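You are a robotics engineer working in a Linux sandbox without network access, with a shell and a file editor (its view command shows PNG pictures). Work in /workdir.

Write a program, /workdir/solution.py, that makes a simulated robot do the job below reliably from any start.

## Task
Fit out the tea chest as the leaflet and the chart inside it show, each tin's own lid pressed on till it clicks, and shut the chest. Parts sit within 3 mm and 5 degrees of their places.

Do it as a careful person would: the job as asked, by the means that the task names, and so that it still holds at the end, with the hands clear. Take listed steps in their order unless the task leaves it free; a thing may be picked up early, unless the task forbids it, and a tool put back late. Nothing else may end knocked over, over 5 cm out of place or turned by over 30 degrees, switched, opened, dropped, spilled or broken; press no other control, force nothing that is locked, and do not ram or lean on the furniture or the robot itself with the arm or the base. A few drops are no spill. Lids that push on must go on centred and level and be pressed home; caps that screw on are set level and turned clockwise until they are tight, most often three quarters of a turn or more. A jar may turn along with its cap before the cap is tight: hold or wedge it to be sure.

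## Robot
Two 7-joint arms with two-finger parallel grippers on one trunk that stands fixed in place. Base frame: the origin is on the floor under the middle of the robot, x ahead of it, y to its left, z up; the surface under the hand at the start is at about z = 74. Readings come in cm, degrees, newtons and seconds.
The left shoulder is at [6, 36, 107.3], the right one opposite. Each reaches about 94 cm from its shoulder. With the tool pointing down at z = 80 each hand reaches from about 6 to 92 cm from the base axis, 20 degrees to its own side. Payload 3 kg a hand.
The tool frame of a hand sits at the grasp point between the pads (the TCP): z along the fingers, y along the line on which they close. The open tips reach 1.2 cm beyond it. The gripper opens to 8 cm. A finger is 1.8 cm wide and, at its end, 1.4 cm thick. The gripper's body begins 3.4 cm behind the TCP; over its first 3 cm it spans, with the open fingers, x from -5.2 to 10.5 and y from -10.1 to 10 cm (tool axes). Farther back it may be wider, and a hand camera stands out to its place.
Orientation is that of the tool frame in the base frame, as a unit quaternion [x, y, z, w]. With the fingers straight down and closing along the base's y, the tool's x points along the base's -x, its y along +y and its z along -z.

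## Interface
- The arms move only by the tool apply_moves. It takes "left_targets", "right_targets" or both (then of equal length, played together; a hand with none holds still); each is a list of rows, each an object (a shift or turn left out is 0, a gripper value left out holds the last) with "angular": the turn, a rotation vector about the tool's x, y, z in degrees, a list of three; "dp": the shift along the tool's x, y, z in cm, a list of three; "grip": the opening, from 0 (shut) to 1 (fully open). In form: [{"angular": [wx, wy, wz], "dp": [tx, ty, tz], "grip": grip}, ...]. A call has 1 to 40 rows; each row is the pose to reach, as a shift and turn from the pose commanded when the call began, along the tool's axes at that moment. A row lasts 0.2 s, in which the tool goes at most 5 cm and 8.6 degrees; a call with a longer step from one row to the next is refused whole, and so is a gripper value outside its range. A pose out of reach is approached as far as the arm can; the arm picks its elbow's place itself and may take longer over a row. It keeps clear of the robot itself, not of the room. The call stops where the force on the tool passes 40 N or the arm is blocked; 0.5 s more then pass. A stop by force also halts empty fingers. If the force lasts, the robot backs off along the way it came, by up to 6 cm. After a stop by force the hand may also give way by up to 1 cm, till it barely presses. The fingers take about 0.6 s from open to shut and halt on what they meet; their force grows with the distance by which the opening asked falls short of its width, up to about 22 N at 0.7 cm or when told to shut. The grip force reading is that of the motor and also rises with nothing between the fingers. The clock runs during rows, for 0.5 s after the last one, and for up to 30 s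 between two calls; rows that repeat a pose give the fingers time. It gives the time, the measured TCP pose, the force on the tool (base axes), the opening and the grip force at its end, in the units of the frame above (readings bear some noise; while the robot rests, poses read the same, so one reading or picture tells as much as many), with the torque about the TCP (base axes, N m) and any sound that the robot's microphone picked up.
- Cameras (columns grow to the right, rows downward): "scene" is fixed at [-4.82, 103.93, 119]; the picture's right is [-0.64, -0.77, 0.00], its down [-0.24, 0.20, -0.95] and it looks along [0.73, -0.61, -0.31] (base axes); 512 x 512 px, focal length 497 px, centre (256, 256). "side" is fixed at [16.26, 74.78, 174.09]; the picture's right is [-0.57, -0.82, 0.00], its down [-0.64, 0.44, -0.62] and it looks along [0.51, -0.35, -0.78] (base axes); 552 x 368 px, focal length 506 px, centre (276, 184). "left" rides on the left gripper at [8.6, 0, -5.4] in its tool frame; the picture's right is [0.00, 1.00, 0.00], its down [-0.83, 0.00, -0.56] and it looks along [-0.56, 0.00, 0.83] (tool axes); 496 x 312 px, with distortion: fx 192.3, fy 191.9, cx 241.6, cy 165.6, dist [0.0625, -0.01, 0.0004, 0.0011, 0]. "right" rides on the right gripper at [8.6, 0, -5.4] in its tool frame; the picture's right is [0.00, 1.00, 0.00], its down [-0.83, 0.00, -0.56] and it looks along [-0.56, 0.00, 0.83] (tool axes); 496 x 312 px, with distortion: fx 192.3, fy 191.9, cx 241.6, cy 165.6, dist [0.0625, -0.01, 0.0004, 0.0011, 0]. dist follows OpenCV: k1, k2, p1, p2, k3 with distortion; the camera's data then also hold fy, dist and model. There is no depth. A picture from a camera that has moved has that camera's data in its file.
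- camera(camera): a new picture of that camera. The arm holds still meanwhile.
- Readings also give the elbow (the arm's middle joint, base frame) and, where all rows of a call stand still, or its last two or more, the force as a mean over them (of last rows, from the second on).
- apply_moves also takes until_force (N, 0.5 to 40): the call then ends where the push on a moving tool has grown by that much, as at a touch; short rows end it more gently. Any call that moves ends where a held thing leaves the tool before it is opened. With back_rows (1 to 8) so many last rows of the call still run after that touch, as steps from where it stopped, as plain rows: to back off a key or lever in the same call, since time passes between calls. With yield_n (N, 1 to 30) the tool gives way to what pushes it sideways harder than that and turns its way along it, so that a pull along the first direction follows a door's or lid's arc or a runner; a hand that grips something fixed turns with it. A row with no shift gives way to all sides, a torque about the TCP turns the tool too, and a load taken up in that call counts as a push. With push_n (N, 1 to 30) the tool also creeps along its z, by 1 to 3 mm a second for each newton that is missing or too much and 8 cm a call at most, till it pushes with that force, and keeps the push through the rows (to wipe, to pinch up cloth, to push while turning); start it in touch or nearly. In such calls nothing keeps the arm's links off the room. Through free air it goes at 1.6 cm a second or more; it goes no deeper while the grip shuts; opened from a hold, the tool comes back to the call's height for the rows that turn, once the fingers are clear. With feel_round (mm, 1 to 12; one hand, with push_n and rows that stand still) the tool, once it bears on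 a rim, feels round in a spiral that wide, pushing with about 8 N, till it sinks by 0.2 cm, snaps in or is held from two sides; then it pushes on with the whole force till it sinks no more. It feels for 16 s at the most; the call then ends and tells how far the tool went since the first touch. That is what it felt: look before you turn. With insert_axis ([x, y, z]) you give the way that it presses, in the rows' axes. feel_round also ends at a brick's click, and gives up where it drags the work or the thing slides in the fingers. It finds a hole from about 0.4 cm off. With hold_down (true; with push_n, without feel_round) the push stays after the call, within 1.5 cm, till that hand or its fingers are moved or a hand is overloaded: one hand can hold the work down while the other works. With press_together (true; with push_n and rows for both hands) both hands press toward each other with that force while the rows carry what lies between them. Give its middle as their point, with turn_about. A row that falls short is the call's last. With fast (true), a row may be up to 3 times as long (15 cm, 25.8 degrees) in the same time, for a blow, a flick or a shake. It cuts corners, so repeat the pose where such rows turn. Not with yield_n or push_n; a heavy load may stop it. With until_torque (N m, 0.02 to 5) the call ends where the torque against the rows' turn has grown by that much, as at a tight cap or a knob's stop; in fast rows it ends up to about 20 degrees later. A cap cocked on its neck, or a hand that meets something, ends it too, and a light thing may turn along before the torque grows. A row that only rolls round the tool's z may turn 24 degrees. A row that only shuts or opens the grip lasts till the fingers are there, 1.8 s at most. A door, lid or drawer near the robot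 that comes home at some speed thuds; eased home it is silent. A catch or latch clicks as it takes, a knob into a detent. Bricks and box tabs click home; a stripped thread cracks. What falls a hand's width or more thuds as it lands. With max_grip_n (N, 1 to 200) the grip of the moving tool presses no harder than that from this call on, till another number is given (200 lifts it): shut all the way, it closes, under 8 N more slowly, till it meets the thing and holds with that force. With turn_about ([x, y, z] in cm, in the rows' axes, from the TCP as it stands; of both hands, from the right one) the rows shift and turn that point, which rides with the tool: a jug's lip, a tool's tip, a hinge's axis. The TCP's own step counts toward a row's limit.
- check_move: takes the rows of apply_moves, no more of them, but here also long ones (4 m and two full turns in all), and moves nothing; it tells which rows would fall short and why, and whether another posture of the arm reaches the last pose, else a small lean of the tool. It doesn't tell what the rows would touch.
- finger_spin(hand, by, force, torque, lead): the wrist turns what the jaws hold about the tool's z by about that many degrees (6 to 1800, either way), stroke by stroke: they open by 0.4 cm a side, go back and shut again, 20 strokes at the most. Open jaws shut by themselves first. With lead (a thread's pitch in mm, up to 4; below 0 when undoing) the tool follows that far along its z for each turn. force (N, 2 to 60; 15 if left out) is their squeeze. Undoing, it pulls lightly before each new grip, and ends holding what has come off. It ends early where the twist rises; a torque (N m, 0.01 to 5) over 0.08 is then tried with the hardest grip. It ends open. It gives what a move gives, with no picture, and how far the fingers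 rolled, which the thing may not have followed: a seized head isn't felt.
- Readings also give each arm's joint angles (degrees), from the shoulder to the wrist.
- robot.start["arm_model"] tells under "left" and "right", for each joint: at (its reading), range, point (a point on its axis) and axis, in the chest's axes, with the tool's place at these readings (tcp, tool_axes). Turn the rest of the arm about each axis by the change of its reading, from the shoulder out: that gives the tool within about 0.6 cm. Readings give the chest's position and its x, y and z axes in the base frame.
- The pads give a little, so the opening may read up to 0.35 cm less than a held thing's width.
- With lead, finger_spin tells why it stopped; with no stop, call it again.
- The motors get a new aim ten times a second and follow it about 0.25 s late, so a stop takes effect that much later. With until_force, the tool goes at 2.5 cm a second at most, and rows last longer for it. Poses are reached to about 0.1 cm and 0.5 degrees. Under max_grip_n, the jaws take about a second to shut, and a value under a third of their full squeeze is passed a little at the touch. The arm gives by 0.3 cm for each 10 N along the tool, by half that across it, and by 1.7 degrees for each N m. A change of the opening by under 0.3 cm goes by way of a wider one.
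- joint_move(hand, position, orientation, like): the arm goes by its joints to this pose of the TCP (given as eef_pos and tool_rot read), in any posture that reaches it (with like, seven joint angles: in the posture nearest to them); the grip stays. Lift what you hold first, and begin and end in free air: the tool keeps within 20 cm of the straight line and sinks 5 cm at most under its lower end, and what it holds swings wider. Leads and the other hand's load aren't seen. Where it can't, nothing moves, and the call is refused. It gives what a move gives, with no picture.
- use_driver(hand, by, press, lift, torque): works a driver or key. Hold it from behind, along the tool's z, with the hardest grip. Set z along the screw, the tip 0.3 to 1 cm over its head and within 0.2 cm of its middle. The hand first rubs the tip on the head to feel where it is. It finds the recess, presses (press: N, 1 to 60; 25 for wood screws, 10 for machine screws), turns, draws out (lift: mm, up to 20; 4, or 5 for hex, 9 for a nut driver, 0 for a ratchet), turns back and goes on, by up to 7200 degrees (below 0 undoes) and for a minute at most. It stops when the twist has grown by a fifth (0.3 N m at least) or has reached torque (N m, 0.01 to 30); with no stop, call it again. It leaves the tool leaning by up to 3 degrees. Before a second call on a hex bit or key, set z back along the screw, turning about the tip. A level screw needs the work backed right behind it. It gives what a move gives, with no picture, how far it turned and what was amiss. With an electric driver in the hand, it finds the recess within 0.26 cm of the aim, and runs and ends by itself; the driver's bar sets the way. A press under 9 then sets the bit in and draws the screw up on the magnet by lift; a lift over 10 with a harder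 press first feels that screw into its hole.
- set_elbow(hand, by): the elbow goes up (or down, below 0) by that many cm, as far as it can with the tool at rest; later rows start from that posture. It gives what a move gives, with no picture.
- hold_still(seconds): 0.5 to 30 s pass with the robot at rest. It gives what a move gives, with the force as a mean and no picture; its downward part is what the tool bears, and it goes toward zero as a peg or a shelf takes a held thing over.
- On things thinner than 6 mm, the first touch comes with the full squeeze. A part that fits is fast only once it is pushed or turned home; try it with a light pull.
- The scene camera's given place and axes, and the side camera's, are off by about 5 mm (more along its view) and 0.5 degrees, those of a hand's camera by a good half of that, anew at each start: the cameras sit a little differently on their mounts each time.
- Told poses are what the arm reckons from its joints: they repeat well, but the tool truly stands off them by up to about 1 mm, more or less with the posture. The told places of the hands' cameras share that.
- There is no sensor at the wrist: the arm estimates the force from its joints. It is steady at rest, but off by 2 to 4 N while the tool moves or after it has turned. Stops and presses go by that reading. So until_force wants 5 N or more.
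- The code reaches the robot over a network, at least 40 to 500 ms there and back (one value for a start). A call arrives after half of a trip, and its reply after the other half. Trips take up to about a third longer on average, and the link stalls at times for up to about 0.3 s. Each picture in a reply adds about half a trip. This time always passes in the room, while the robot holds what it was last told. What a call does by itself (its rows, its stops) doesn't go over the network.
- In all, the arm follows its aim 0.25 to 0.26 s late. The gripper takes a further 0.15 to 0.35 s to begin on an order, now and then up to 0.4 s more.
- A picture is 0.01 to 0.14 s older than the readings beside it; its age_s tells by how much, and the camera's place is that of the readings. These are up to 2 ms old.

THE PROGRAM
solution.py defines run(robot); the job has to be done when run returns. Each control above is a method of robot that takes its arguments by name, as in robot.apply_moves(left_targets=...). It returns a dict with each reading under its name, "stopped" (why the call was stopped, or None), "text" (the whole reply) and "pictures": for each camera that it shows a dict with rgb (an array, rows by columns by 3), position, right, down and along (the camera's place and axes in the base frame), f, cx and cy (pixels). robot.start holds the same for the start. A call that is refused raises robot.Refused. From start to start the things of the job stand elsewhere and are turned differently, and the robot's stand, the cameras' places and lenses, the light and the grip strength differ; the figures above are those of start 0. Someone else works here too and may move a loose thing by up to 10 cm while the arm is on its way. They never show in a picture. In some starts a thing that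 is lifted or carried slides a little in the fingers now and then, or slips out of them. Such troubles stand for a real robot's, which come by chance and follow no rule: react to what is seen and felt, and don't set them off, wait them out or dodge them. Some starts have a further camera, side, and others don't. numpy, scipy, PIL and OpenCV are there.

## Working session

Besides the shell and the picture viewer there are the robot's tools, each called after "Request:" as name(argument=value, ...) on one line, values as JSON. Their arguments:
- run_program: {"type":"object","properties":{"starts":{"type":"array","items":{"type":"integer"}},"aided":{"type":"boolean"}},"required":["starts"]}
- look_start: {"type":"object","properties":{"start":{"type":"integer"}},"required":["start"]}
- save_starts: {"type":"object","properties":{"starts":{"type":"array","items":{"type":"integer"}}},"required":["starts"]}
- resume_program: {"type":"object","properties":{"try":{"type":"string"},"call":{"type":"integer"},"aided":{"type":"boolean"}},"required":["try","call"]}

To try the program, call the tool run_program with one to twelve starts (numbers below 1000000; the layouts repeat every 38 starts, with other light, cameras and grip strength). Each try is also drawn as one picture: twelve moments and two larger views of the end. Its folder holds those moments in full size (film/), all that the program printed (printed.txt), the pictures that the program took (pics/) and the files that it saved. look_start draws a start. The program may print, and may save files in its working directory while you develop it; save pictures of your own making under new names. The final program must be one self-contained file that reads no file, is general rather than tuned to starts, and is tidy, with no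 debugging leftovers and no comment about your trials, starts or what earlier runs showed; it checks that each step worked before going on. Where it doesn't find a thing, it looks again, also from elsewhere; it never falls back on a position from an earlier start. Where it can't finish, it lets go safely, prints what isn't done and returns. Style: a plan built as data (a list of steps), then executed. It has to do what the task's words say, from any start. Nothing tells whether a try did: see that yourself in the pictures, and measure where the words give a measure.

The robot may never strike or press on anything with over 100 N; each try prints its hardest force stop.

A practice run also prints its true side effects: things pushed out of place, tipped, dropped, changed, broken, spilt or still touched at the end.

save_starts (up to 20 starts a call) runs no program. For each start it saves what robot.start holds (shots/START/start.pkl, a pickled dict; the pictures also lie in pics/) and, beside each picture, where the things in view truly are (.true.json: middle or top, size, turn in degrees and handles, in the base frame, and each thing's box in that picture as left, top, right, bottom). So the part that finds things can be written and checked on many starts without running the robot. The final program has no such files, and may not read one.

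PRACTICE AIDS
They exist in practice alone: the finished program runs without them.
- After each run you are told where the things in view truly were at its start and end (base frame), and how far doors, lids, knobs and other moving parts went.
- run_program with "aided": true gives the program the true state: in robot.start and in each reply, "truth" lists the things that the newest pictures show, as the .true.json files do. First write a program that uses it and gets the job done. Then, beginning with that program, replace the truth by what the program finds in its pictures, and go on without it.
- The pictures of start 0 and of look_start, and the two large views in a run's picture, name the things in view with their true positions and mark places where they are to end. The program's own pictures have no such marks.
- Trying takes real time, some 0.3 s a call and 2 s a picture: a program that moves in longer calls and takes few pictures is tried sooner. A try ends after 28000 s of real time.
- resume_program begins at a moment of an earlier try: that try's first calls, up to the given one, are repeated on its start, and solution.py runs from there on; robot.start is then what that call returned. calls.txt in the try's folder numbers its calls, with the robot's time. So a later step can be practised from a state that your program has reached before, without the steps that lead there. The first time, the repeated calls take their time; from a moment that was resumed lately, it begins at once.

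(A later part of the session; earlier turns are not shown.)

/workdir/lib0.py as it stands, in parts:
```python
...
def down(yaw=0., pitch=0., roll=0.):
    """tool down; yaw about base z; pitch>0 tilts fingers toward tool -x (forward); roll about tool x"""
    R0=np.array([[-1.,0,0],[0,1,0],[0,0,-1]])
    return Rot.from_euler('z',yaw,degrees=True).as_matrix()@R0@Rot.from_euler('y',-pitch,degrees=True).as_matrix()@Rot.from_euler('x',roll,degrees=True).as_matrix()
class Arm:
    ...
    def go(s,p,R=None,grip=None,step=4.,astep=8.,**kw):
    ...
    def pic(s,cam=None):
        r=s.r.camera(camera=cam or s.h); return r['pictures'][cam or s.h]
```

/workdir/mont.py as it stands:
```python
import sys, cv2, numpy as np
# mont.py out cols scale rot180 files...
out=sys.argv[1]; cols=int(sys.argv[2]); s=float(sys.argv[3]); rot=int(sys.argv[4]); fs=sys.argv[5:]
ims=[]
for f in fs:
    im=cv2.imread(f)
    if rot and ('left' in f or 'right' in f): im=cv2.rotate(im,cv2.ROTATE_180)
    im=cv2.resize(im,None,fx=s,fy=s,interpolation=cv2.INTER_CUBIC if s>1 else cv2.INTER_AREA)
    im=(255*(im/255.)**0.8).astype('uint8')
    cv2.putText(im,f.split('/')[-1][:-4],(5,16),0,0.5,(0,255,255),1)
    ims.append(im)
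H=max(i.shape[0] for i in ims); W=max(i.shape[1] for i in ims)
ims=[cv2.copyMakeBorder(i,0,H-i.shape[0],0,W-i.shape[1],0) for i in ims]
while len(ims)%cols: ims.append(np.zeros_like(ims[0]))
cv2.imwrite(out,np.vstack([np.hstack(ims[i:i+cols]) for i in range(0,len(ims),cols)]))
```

View /workdir/tmp/a.png

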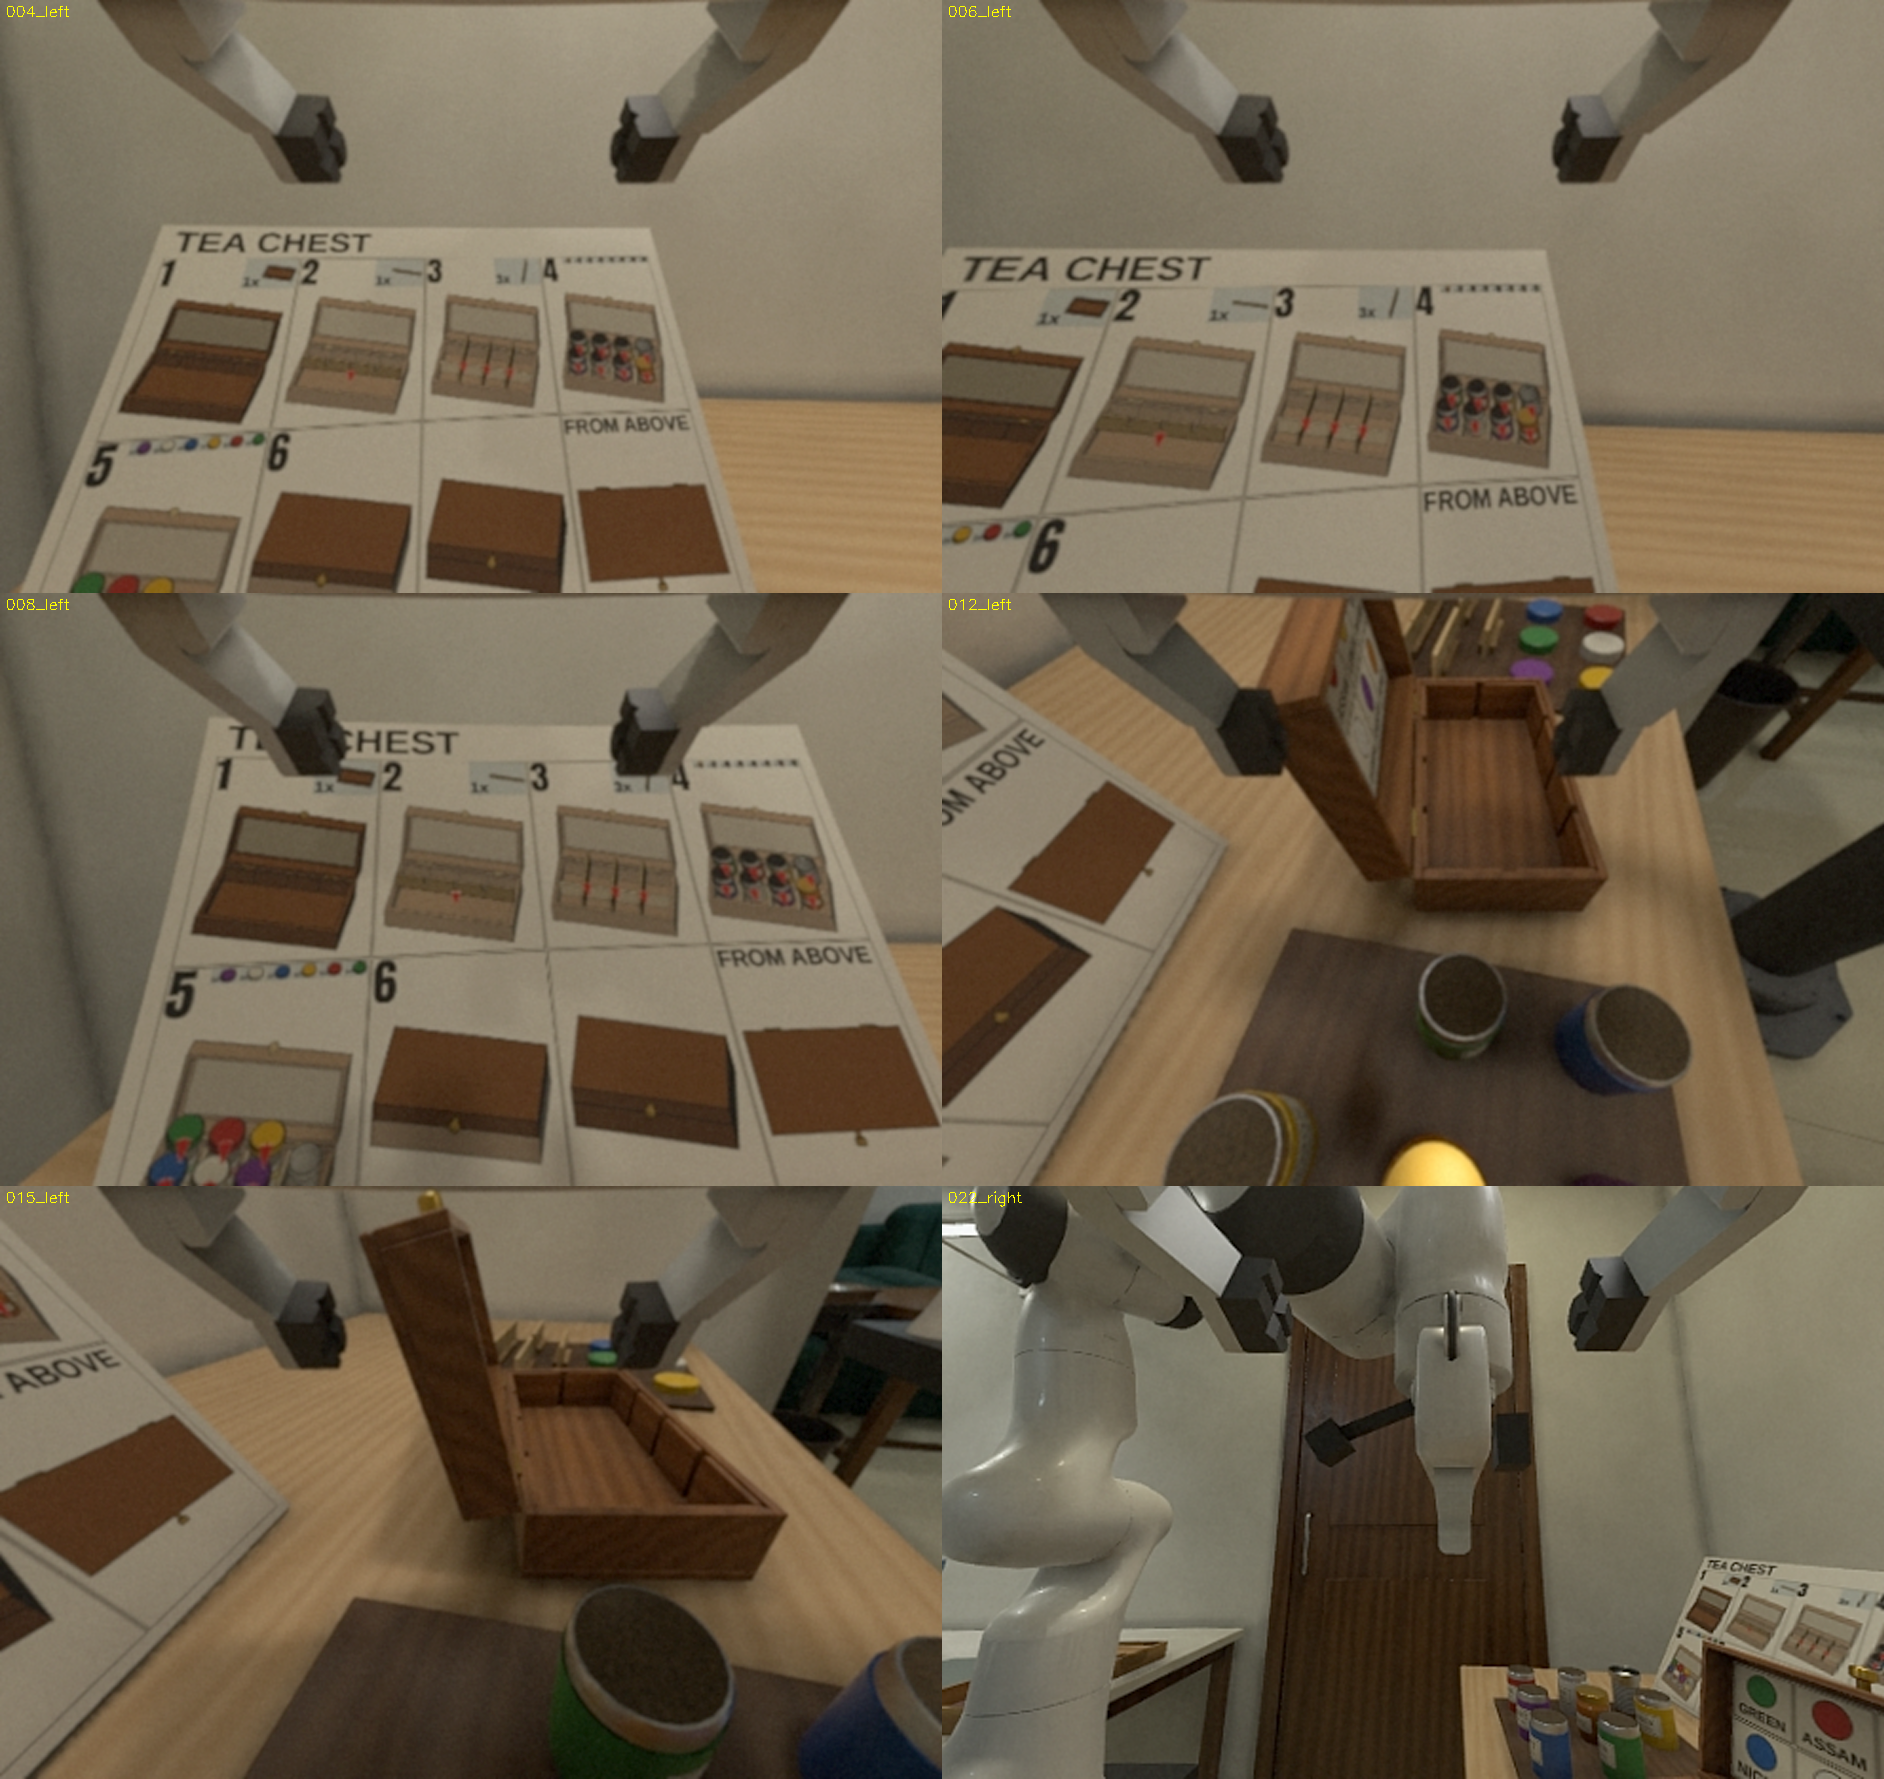

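View /workdir/tmp/b.png

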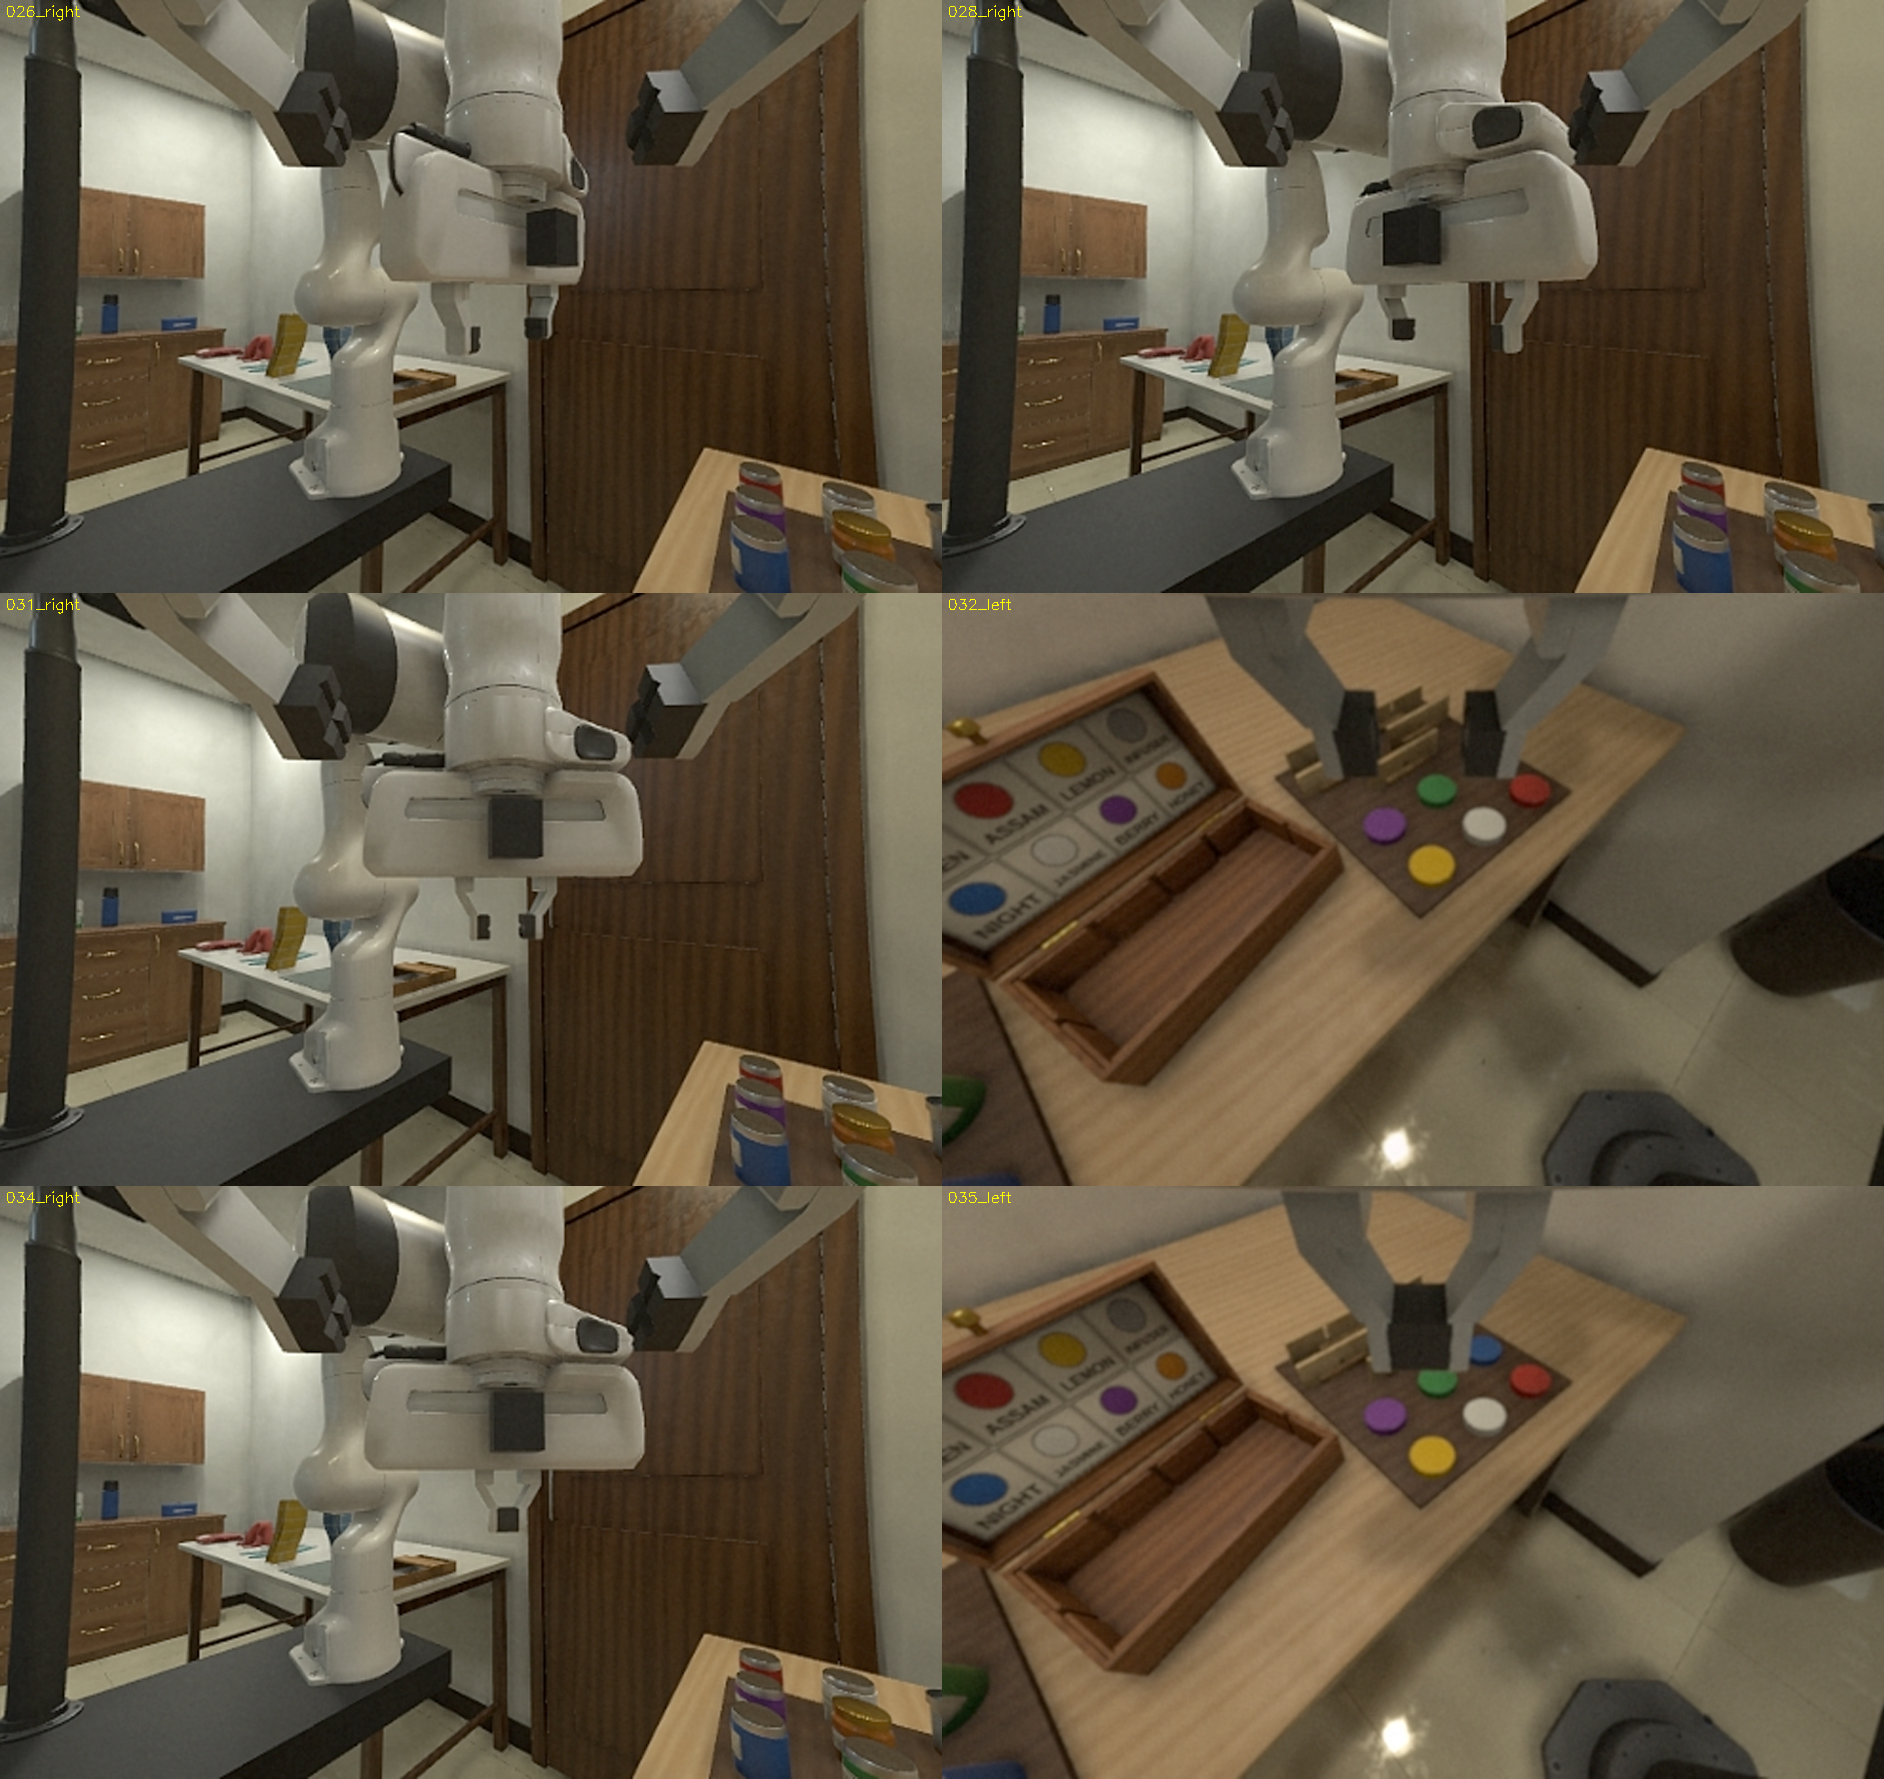

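View /workdir/tmp/c.png

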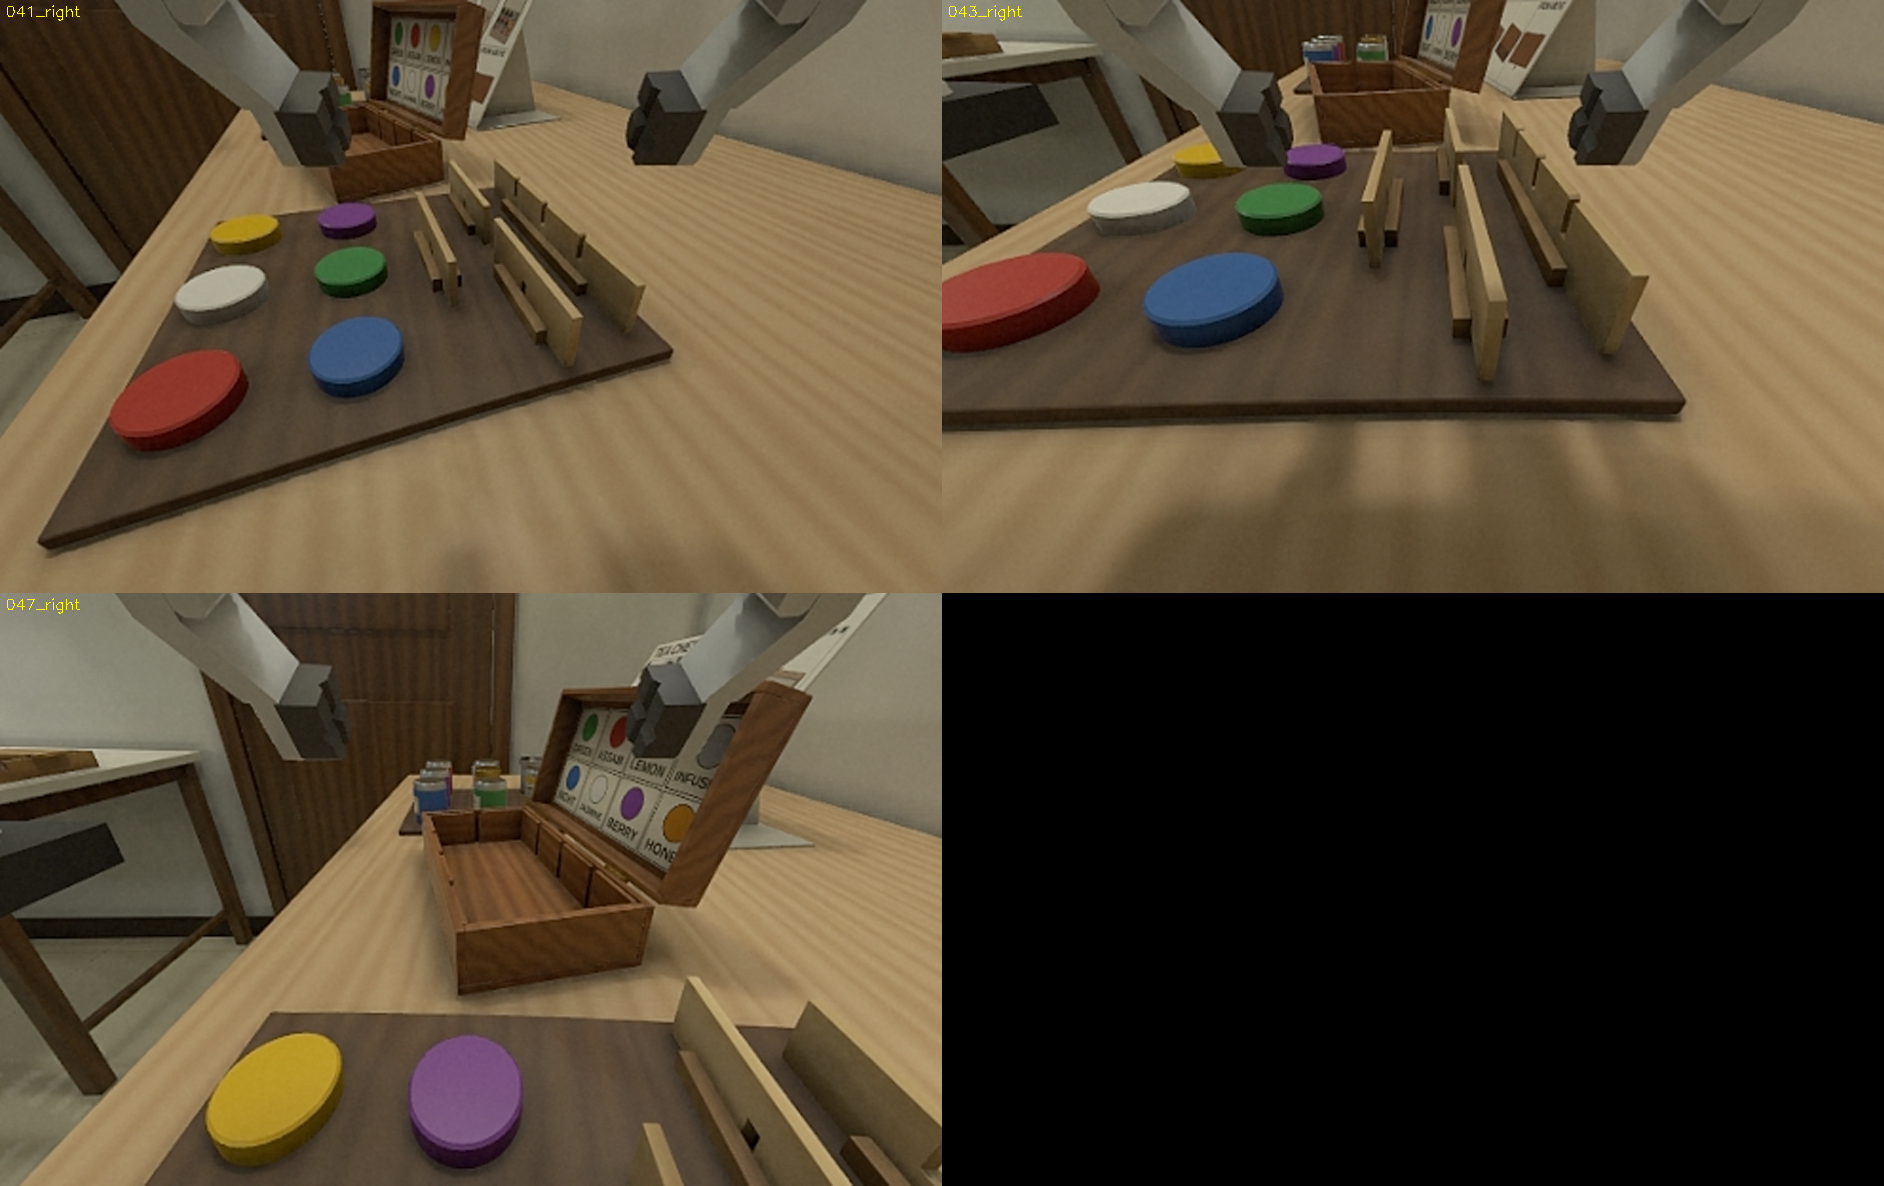

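```bash
cd /workdir; cat > camlib.py <<'EOF'
import json, cv2, numpy as np
from scipy.spatial.transform import Rotation as Rot
class Cam:
    def __init__(s,d,img=None,corr=None):
        s.d=d; s.img=img
        s.p0=np.array(d['position'],float); R=np.array([d['right'],d['down'],d['along']],float).T
        u,_,v=np.linalg.svd(R); s.R0=u@v
        s.fx=d['f']; s.fy=d.get('fy',d['f']); s.cx=d['cx']; s.cy=d['cy']; s.k=np.array(d.get('dist',[0]*5),float)
        s.set(np.zeros(6) if corr is None else corr)
    def set(s,c):
        s.p=s.p0+s.R0@c[:3]; s.R=s.R0@Rot.from_rotvec(np.radians(c[3:6])).as_matrix()
        s.dc=c[6:8] if len(c)>6 else (0,0); s.df=c[8] if len(c)>8 else 0
        return s
    def proj(s,P):
        Q=(np.asarray(P,float)-s.p)@s.R; x=Q[...,0]/Q[...,2]; y=Q[...,1]/Q[...,2]
        k1,k2,p1,p2,k3=s.k; r2=x*x+y*y; g=1+r2*(k1+r2*(k2+r2*k3))
        xd=x*g+2*p1*x*y+p2*(r2+2*x*x); yd=y*g+p1*(r2+2*y*y)+2*p2*x*y
        return np.stack([s.fx*(1+s.df)*xd+s.cx+s.dc[0],s.fy*(1+s.df)*yd+s.cy+s.dc[1]],-1)
    def ray(s,uv):
        uv=np.asarray(uv,float); xd=(uv[...,0]-s.cx-s.dc[0])/s.fx/(1+s.df); yd=(uv[...,1]-s.cy-s.dc[1])/s.fy/(1+s.df); x,y=xd,yd
        k1,k2,p1,p2,k3=s.k
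        for _ in range(15):
            r2=x*x+y*y; g=1+r2*(k1+r2*(k2+r2*k3))
            x,y=(xd-2*p1*x*y-p2*(r2+2*x*x))/g,(yd-p1*(r2+2*y*y)-2*p2*x*y)/g
        d=np.stack([x,y,np.ones_like(x)],-1)@s.R.T
        return d/np.linalg.norm(d,axis=-1,keepdims=True)
    def rect(s,o,u,v,ur,vr,ppc):
        a=np.arange(ur[0],ur[1],1/ppc); b=np.arange(vr[0],vr[1],1/ppc)
        P=np.array(o,float)+a[None,:,None]*np.array(u,float)+b[:,None,None]*np.array(v,float)
        m=s.proj(P).astype('float32')
        return cv2.remap(s.img,m[...,0],m[...,1],cv2.INTER_CUBIC)
def load(f,corr=None):
    f=f[:-4] if f.endswith('.png') else f
    return Cam(json.load(open(f+'.json')),cv2.imread(f+'.png'),corr)
def grid(im,ur,vr,ppc,step=1,gamma=0.6):
    im=(255*(im/255.)**gamma).astype('uint8')
    for x in np.arange(np.ceil(ur[0]/step)*step,ur[1],step):
        X=int(round((x-ur[0])*ppc)); cv2.line(im,(X,0),(X,8),(0,255,255),1); cv2.putText(im,f'{x:g}',(X-6,20),0,0.35,(0,255,255),1)
        for y in np.arange(np.ceil(vr[0]/step)*step,vr[1],step):
            Y=int(round((y-vr[0])*ppc)); cv2.circle(im,(X,Y),1,(255,255,0),-1)
    for y in np.arange(np.ceil(vr[0]/step)*step,vr[1],step):
        Y=int(round((y-vr[0])*ppc)); cv2.putText(im,f'{y:g}',(2,Y+4),0,0.35,(0,255,255),1)
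    return im
EOF
cat lib0.py > solution.py; cat >> solution.py <<'EOF'
def run(robot):
    L=Arm(robot,'left'); Rr=Arm(robot,'right')
    c=np.array([74,27.5,0]); a=np.radians(13); f=np.array([np.cos(a),np.sin(a),0]); l=np.array([-np.sin(a),np.cos(a),0]); z=np.array([0,0,1.])
    def P(x,y,h): return c+f*x+l*y+z*h
    Rr.go([50,-25,105],down(0))
    L.go([55,45,104],down(13))
    for H in (L,Rr):
      views=[(-2,0,98,0,-15),(0,0,90,0,-15),(0,0,84.5,0,-10),(0,8,84.5,0,-10),(0,-8,84.5,0,-10),(-6,0,87,0,10),(-3,0,98,0,0),(-3,0,98,60,-10),(-3,6,90,80,-10),(-3,3,98,30,0),(-3,0,98,-60,-10),(-3,-6,90,-80,-10),(-10,0,104,0,0)]
      if H is Rr:
          L.go([50,60,105],down(0))
          views=[(-14,-12,95,30,10),(-12,-14,88,45,20),(-5,-16,88,77,25),(-10,-20,98,0,10),(-8,-14,94,77,25)]
      for x,y,h,yaw,pitch in views:
        H.go(P(x,y,h),down(13+yaw,pitch)); H.pic(); print(H.last['stopped'], H.last[H.h+'_eef_pos'])
EOF
```

```text
(no output)
```

Request:
run_program(starts=[0])

```text
start 0: the program ran to its end; ended at 58 s after 39 calls; force stops 0; side effects: none; picture: runs/005_start0/film.png
truly, at the start (base frame, cm): tea chest middle [74.0, 27.5, 76.7], turned -77.0 degrees; long divider middle [87.5, -3.9, 76.9], turned -92.0 degrees; short divider middle [82.8, 3.8, 76.9], turned -92.0 degrees; short divider middle [82.3, -11.2, 76.9], turned -92.0 degrees; short divider middle [77.5, -3.6, 76.9], turned -92.0 degrees; green tea tin middle [73.1, 49.5, 78.0], turned -102.0 degrees; red tea tin middle [63.6, 66.4, 78.0], turned -88.0 degrees; yellow tea tin middle [81.9, 58.3, 78.0], turned -74.0 degrees; blue tea tin middle [64.1, 49.2, 78.0], turned -102.0 degrees; white tea tin middle [72.6, 66.6, 78.0], turned -88.0 degrees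; purple tea tin middle [63.9, 57.8, 78.0], turned -74.0 degrees; tea infuser middle [81.6, 66.9, 78.2], turned -178.0 degrees; small honey jar middle [72.9, 58.0, 78.1], turned -88.0 degrees; green tin lid middle [70.8, -3.3, 75.6], turned 178.0 degrees; red tin lid middle [61.9, -12.2, 75.6], turned 178.0 degrees; yellow tin lid middle [62.6, 6.2, 75.6], turned 178.0 degrees
truly, at the end (base frame, cm): tea chest middle [74.0, 27.5, 76.7], turned -77.0 degrees; long divider middle [87.5, -3.9, 76.9], turned -92.0 degrees; short divider middle [82.8, 3.8, 76.9], turned -92.0 degrees; short divider middle [82.3, -11.2, 76.9], turned -92.0 degrees; short divider middle [77.5, -3.6, 76.9], turned -92.0 degrees; green tea tin middle [73.1, 49.5, 78.0], turned -102.0 degrees; red tea tin middle [63.6, 66.4, 78.0], turned -88.0 degrees; yellow tea tin middle [81.9, 58.3, 78.0], turned -74.0 degrees; blue tea tin middle [64.1, 49.2, 78.0], turned -102.0 degrees; white tea tin middle [72.6, 66.6, 78.0], turned -88.0 degrees; purple tea tin middle [63.9, 57.8, 78.0], turned -74.0 degrees; tea infuser middle [81.6, 66.9, 78.2], turned -178.0 degrees; small honey jar middle [72.9, 58.0, 78.1], turned -88.0 degrees; green tin lid middle [70.8, -3.3, 75.6], turned 178.0 degrees; red tin lid middle [61.9, -12.2, 75.6], turned 178.0 degrees; yellow tin lid middle [62.6, 6.2, 75.6], turned 178.0 degrees
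None [72.07, 27.12, 97.94]
None [74.12, 27.44, 90.03]
None [73.93, 27.5, 84.44]
None [72.16, 35.28, 84.58]
None [75.95, 19.9, 84.36]
None [68.23, 25.94, 87.0]
None [71.0, 26.72, 98.02]
None [71.12, 26.88, 97.97]
None [69.74, 32.72, 89.94]
None [70.36, 29.72, 97.99]
None [71.02, 26.78, 98.05]
None [72.44, 21.07, 90.06]
None [64.24, 25.05, 103.94]
None [63.29, 12.53, 95.11]
None [65.32, 11.3, 87.88]
None [72.69, 10.78, 88.01]
None [68.76, 5.72, 98.02]
None [69.31, 12.16, 94.02]
```

```bash
cd /workdir; P=runs/005_start0/pics; F=($(ls $P/*.png | tail -n +5)); python3 mont.py tmp/a.png 4 1 1 ${F[@]}; cat > ba.py <<'EOF'
import glob, cv2, numpy as np, sys
from camlib import *
from scipy.optimize import least_squares
fs=sorted(glob.glob('runs/005_start0/pics/*_left.png'))[1:]+sorted(glob.glob('runs/003_start0/pics/*_left.png'))[1:]+sorted(glob.glob('runs/004_start0/pics/0[0-1]*_left.png'))[1:]
cams=[load(f) for f in fs]
sift=cv2.SIFT_create(contrastThreshold=0.015)
K=[]
for c in cams:
    g=cv2.resize(cv2.cvtColor(c.img,cv2.COLOR_BGR2GRAY),None,fx=2,fy=2,interpolation=cv2.INTER_CUBIC)
    k,d=sift.detectAndCompute(g,None); K.append((np.array([x.pt for x in k])/2-0.25,d))
M=[]
def tri(a,b,u,v):
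    r1=a.ray(u); r2=b.ray(v); n=np.cross(r1,r2); nn=np.linalg.norm(n,axis=1); t=b.p-a.p
    s1=np.einsum('ij,ij->i',np.cross(t,r2),n)/nn**2; s2=np.einsum('ij,ij->i',np.cross(t,r1),n)/nn**2
    return (n@t)/nn,s1,s2,nn
for i in range(len(cams)):
    for j in range(i):
        m=cv2.BFMatcher().knnMatch(K[i][1],K[j][1],k=2)
        m=[(a.queryIdx,a.trainIdx) for a,b in m if a.distance<0.75*b.distance]
        if len(m)<3: continue
        m=np.array(m); u=K[i][0][m[:,0]]; v=K[j][0][m[:,1]]
        e,s1,s2,nn=tri(cams[i],cams[j],u,v)
        ok=(abs(e)<0.8)&(s1>13)&(s2>13)&(s1<90)&(nn>0.1)
        if ok.sum()>=3: M.append((i,j,u[ok],v[ok]))
print(sum(len(m[2]) for m in M))
def res(x):
    x=np.r_[x,np.zeros(9-len(x))]
    for c in cams: c.set(x)
    out=[]
    for i,j,u,v in M:
        e,s1,s2,nn=tri(cams[i],cams[j],u,v); out.append(e/np.hypot(s1,s2)*192)
    return np.concatenate(out)
for n in (6,9):
    r=least_squares(res,np.zeros(n),loss='cauchy',f_scale=0.4,x_scale='jac')
    print(r.x.round(3), np.median(abs(res(np.zeros(n)))), np.median(abs(r.fun)), np.sqrt(np.diag(np.linalg.inv(r.jac.T@r.jac))).round(3)*0.4)
EOF
python3 ba.py
```

```text
6431
[-0.148  0.266 -0.669  0.309  0.062  0.147] 0.3554319941207496 0.17044743833491063 [0.0084 0.0092 0.0088 0.0164 0.0164 0.0108]
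[-0.169  0.267 -0.684  0.329 -0.034  0.15  -0.555 -0.081  0.   ] 0.3554319941207496 0.16379693683025465 [0.0092 0.0104 0.0204 0.0308 0.0228 0.0108 0.0952 0.1268 0.0008]
```

View /workdir/tmp/a.png

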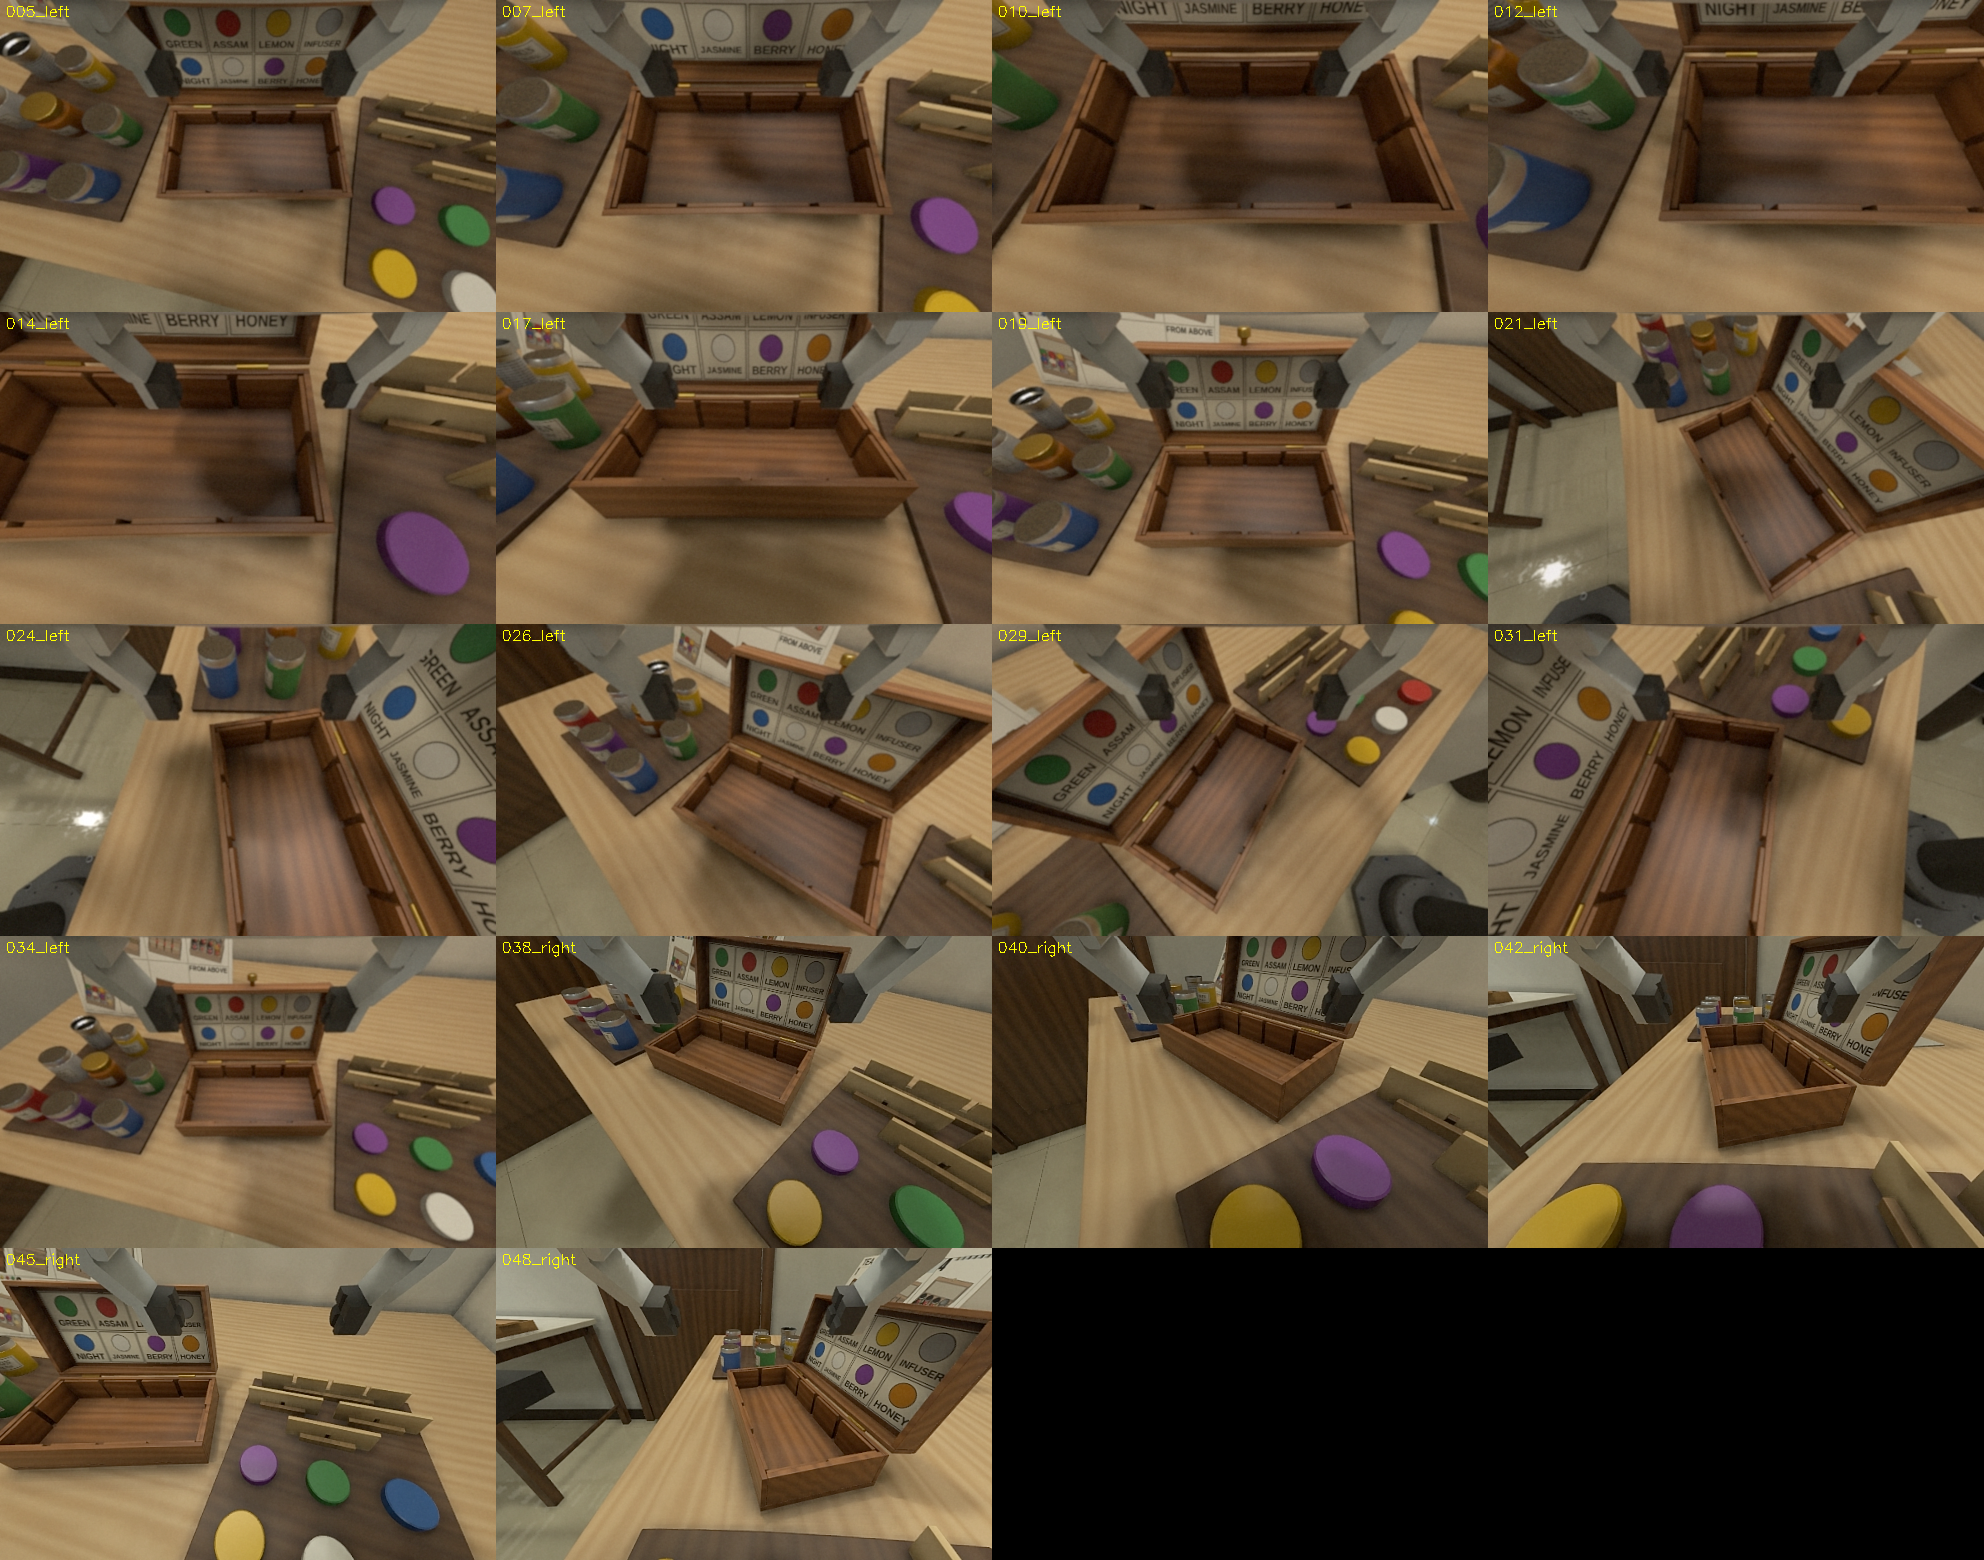

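```bash
cd /workdir; cat > meas1.py <<'EOF'
from camlib import *
corr=np.array([-0.169,0.267,-0.684,0.329,-0.034,0.15,-0.555,-0.081,0.])
c=np.array([74,27.5,0]); a=np.radians(13); f=np.array([np.cos(a),np.sin(a),0]); l=np.array([-np.sin(a),np.cos(a),0]); z=np.array([0,0,1.])
P='runs/005_start0/pics/'
ims=[]
for n,h in (('007',79.4),('010',79.4)):
    cam=load(P+n+'_left',corr); ur=(-14.5,14.5); vr=(-8,8)
    ims.append(grid(cam.rect(c+z*h,-l,-f,ur,vr,55),ur,vr,55))
cv2.imwrite('tmp/a.png',np.vstack(ims))
ims=[]
cam=load('runs/004_start0/pics/015_left',corr); ur=(-16,9); vr=(-96,-73)
cv2.imwrite('tmp/b.png',grid(cam.rect(c+l*13.1,-f,-z,ur,vr,45),ur,vr,45))
EOF
python3 meas1.py
```

```text
(no output)
```

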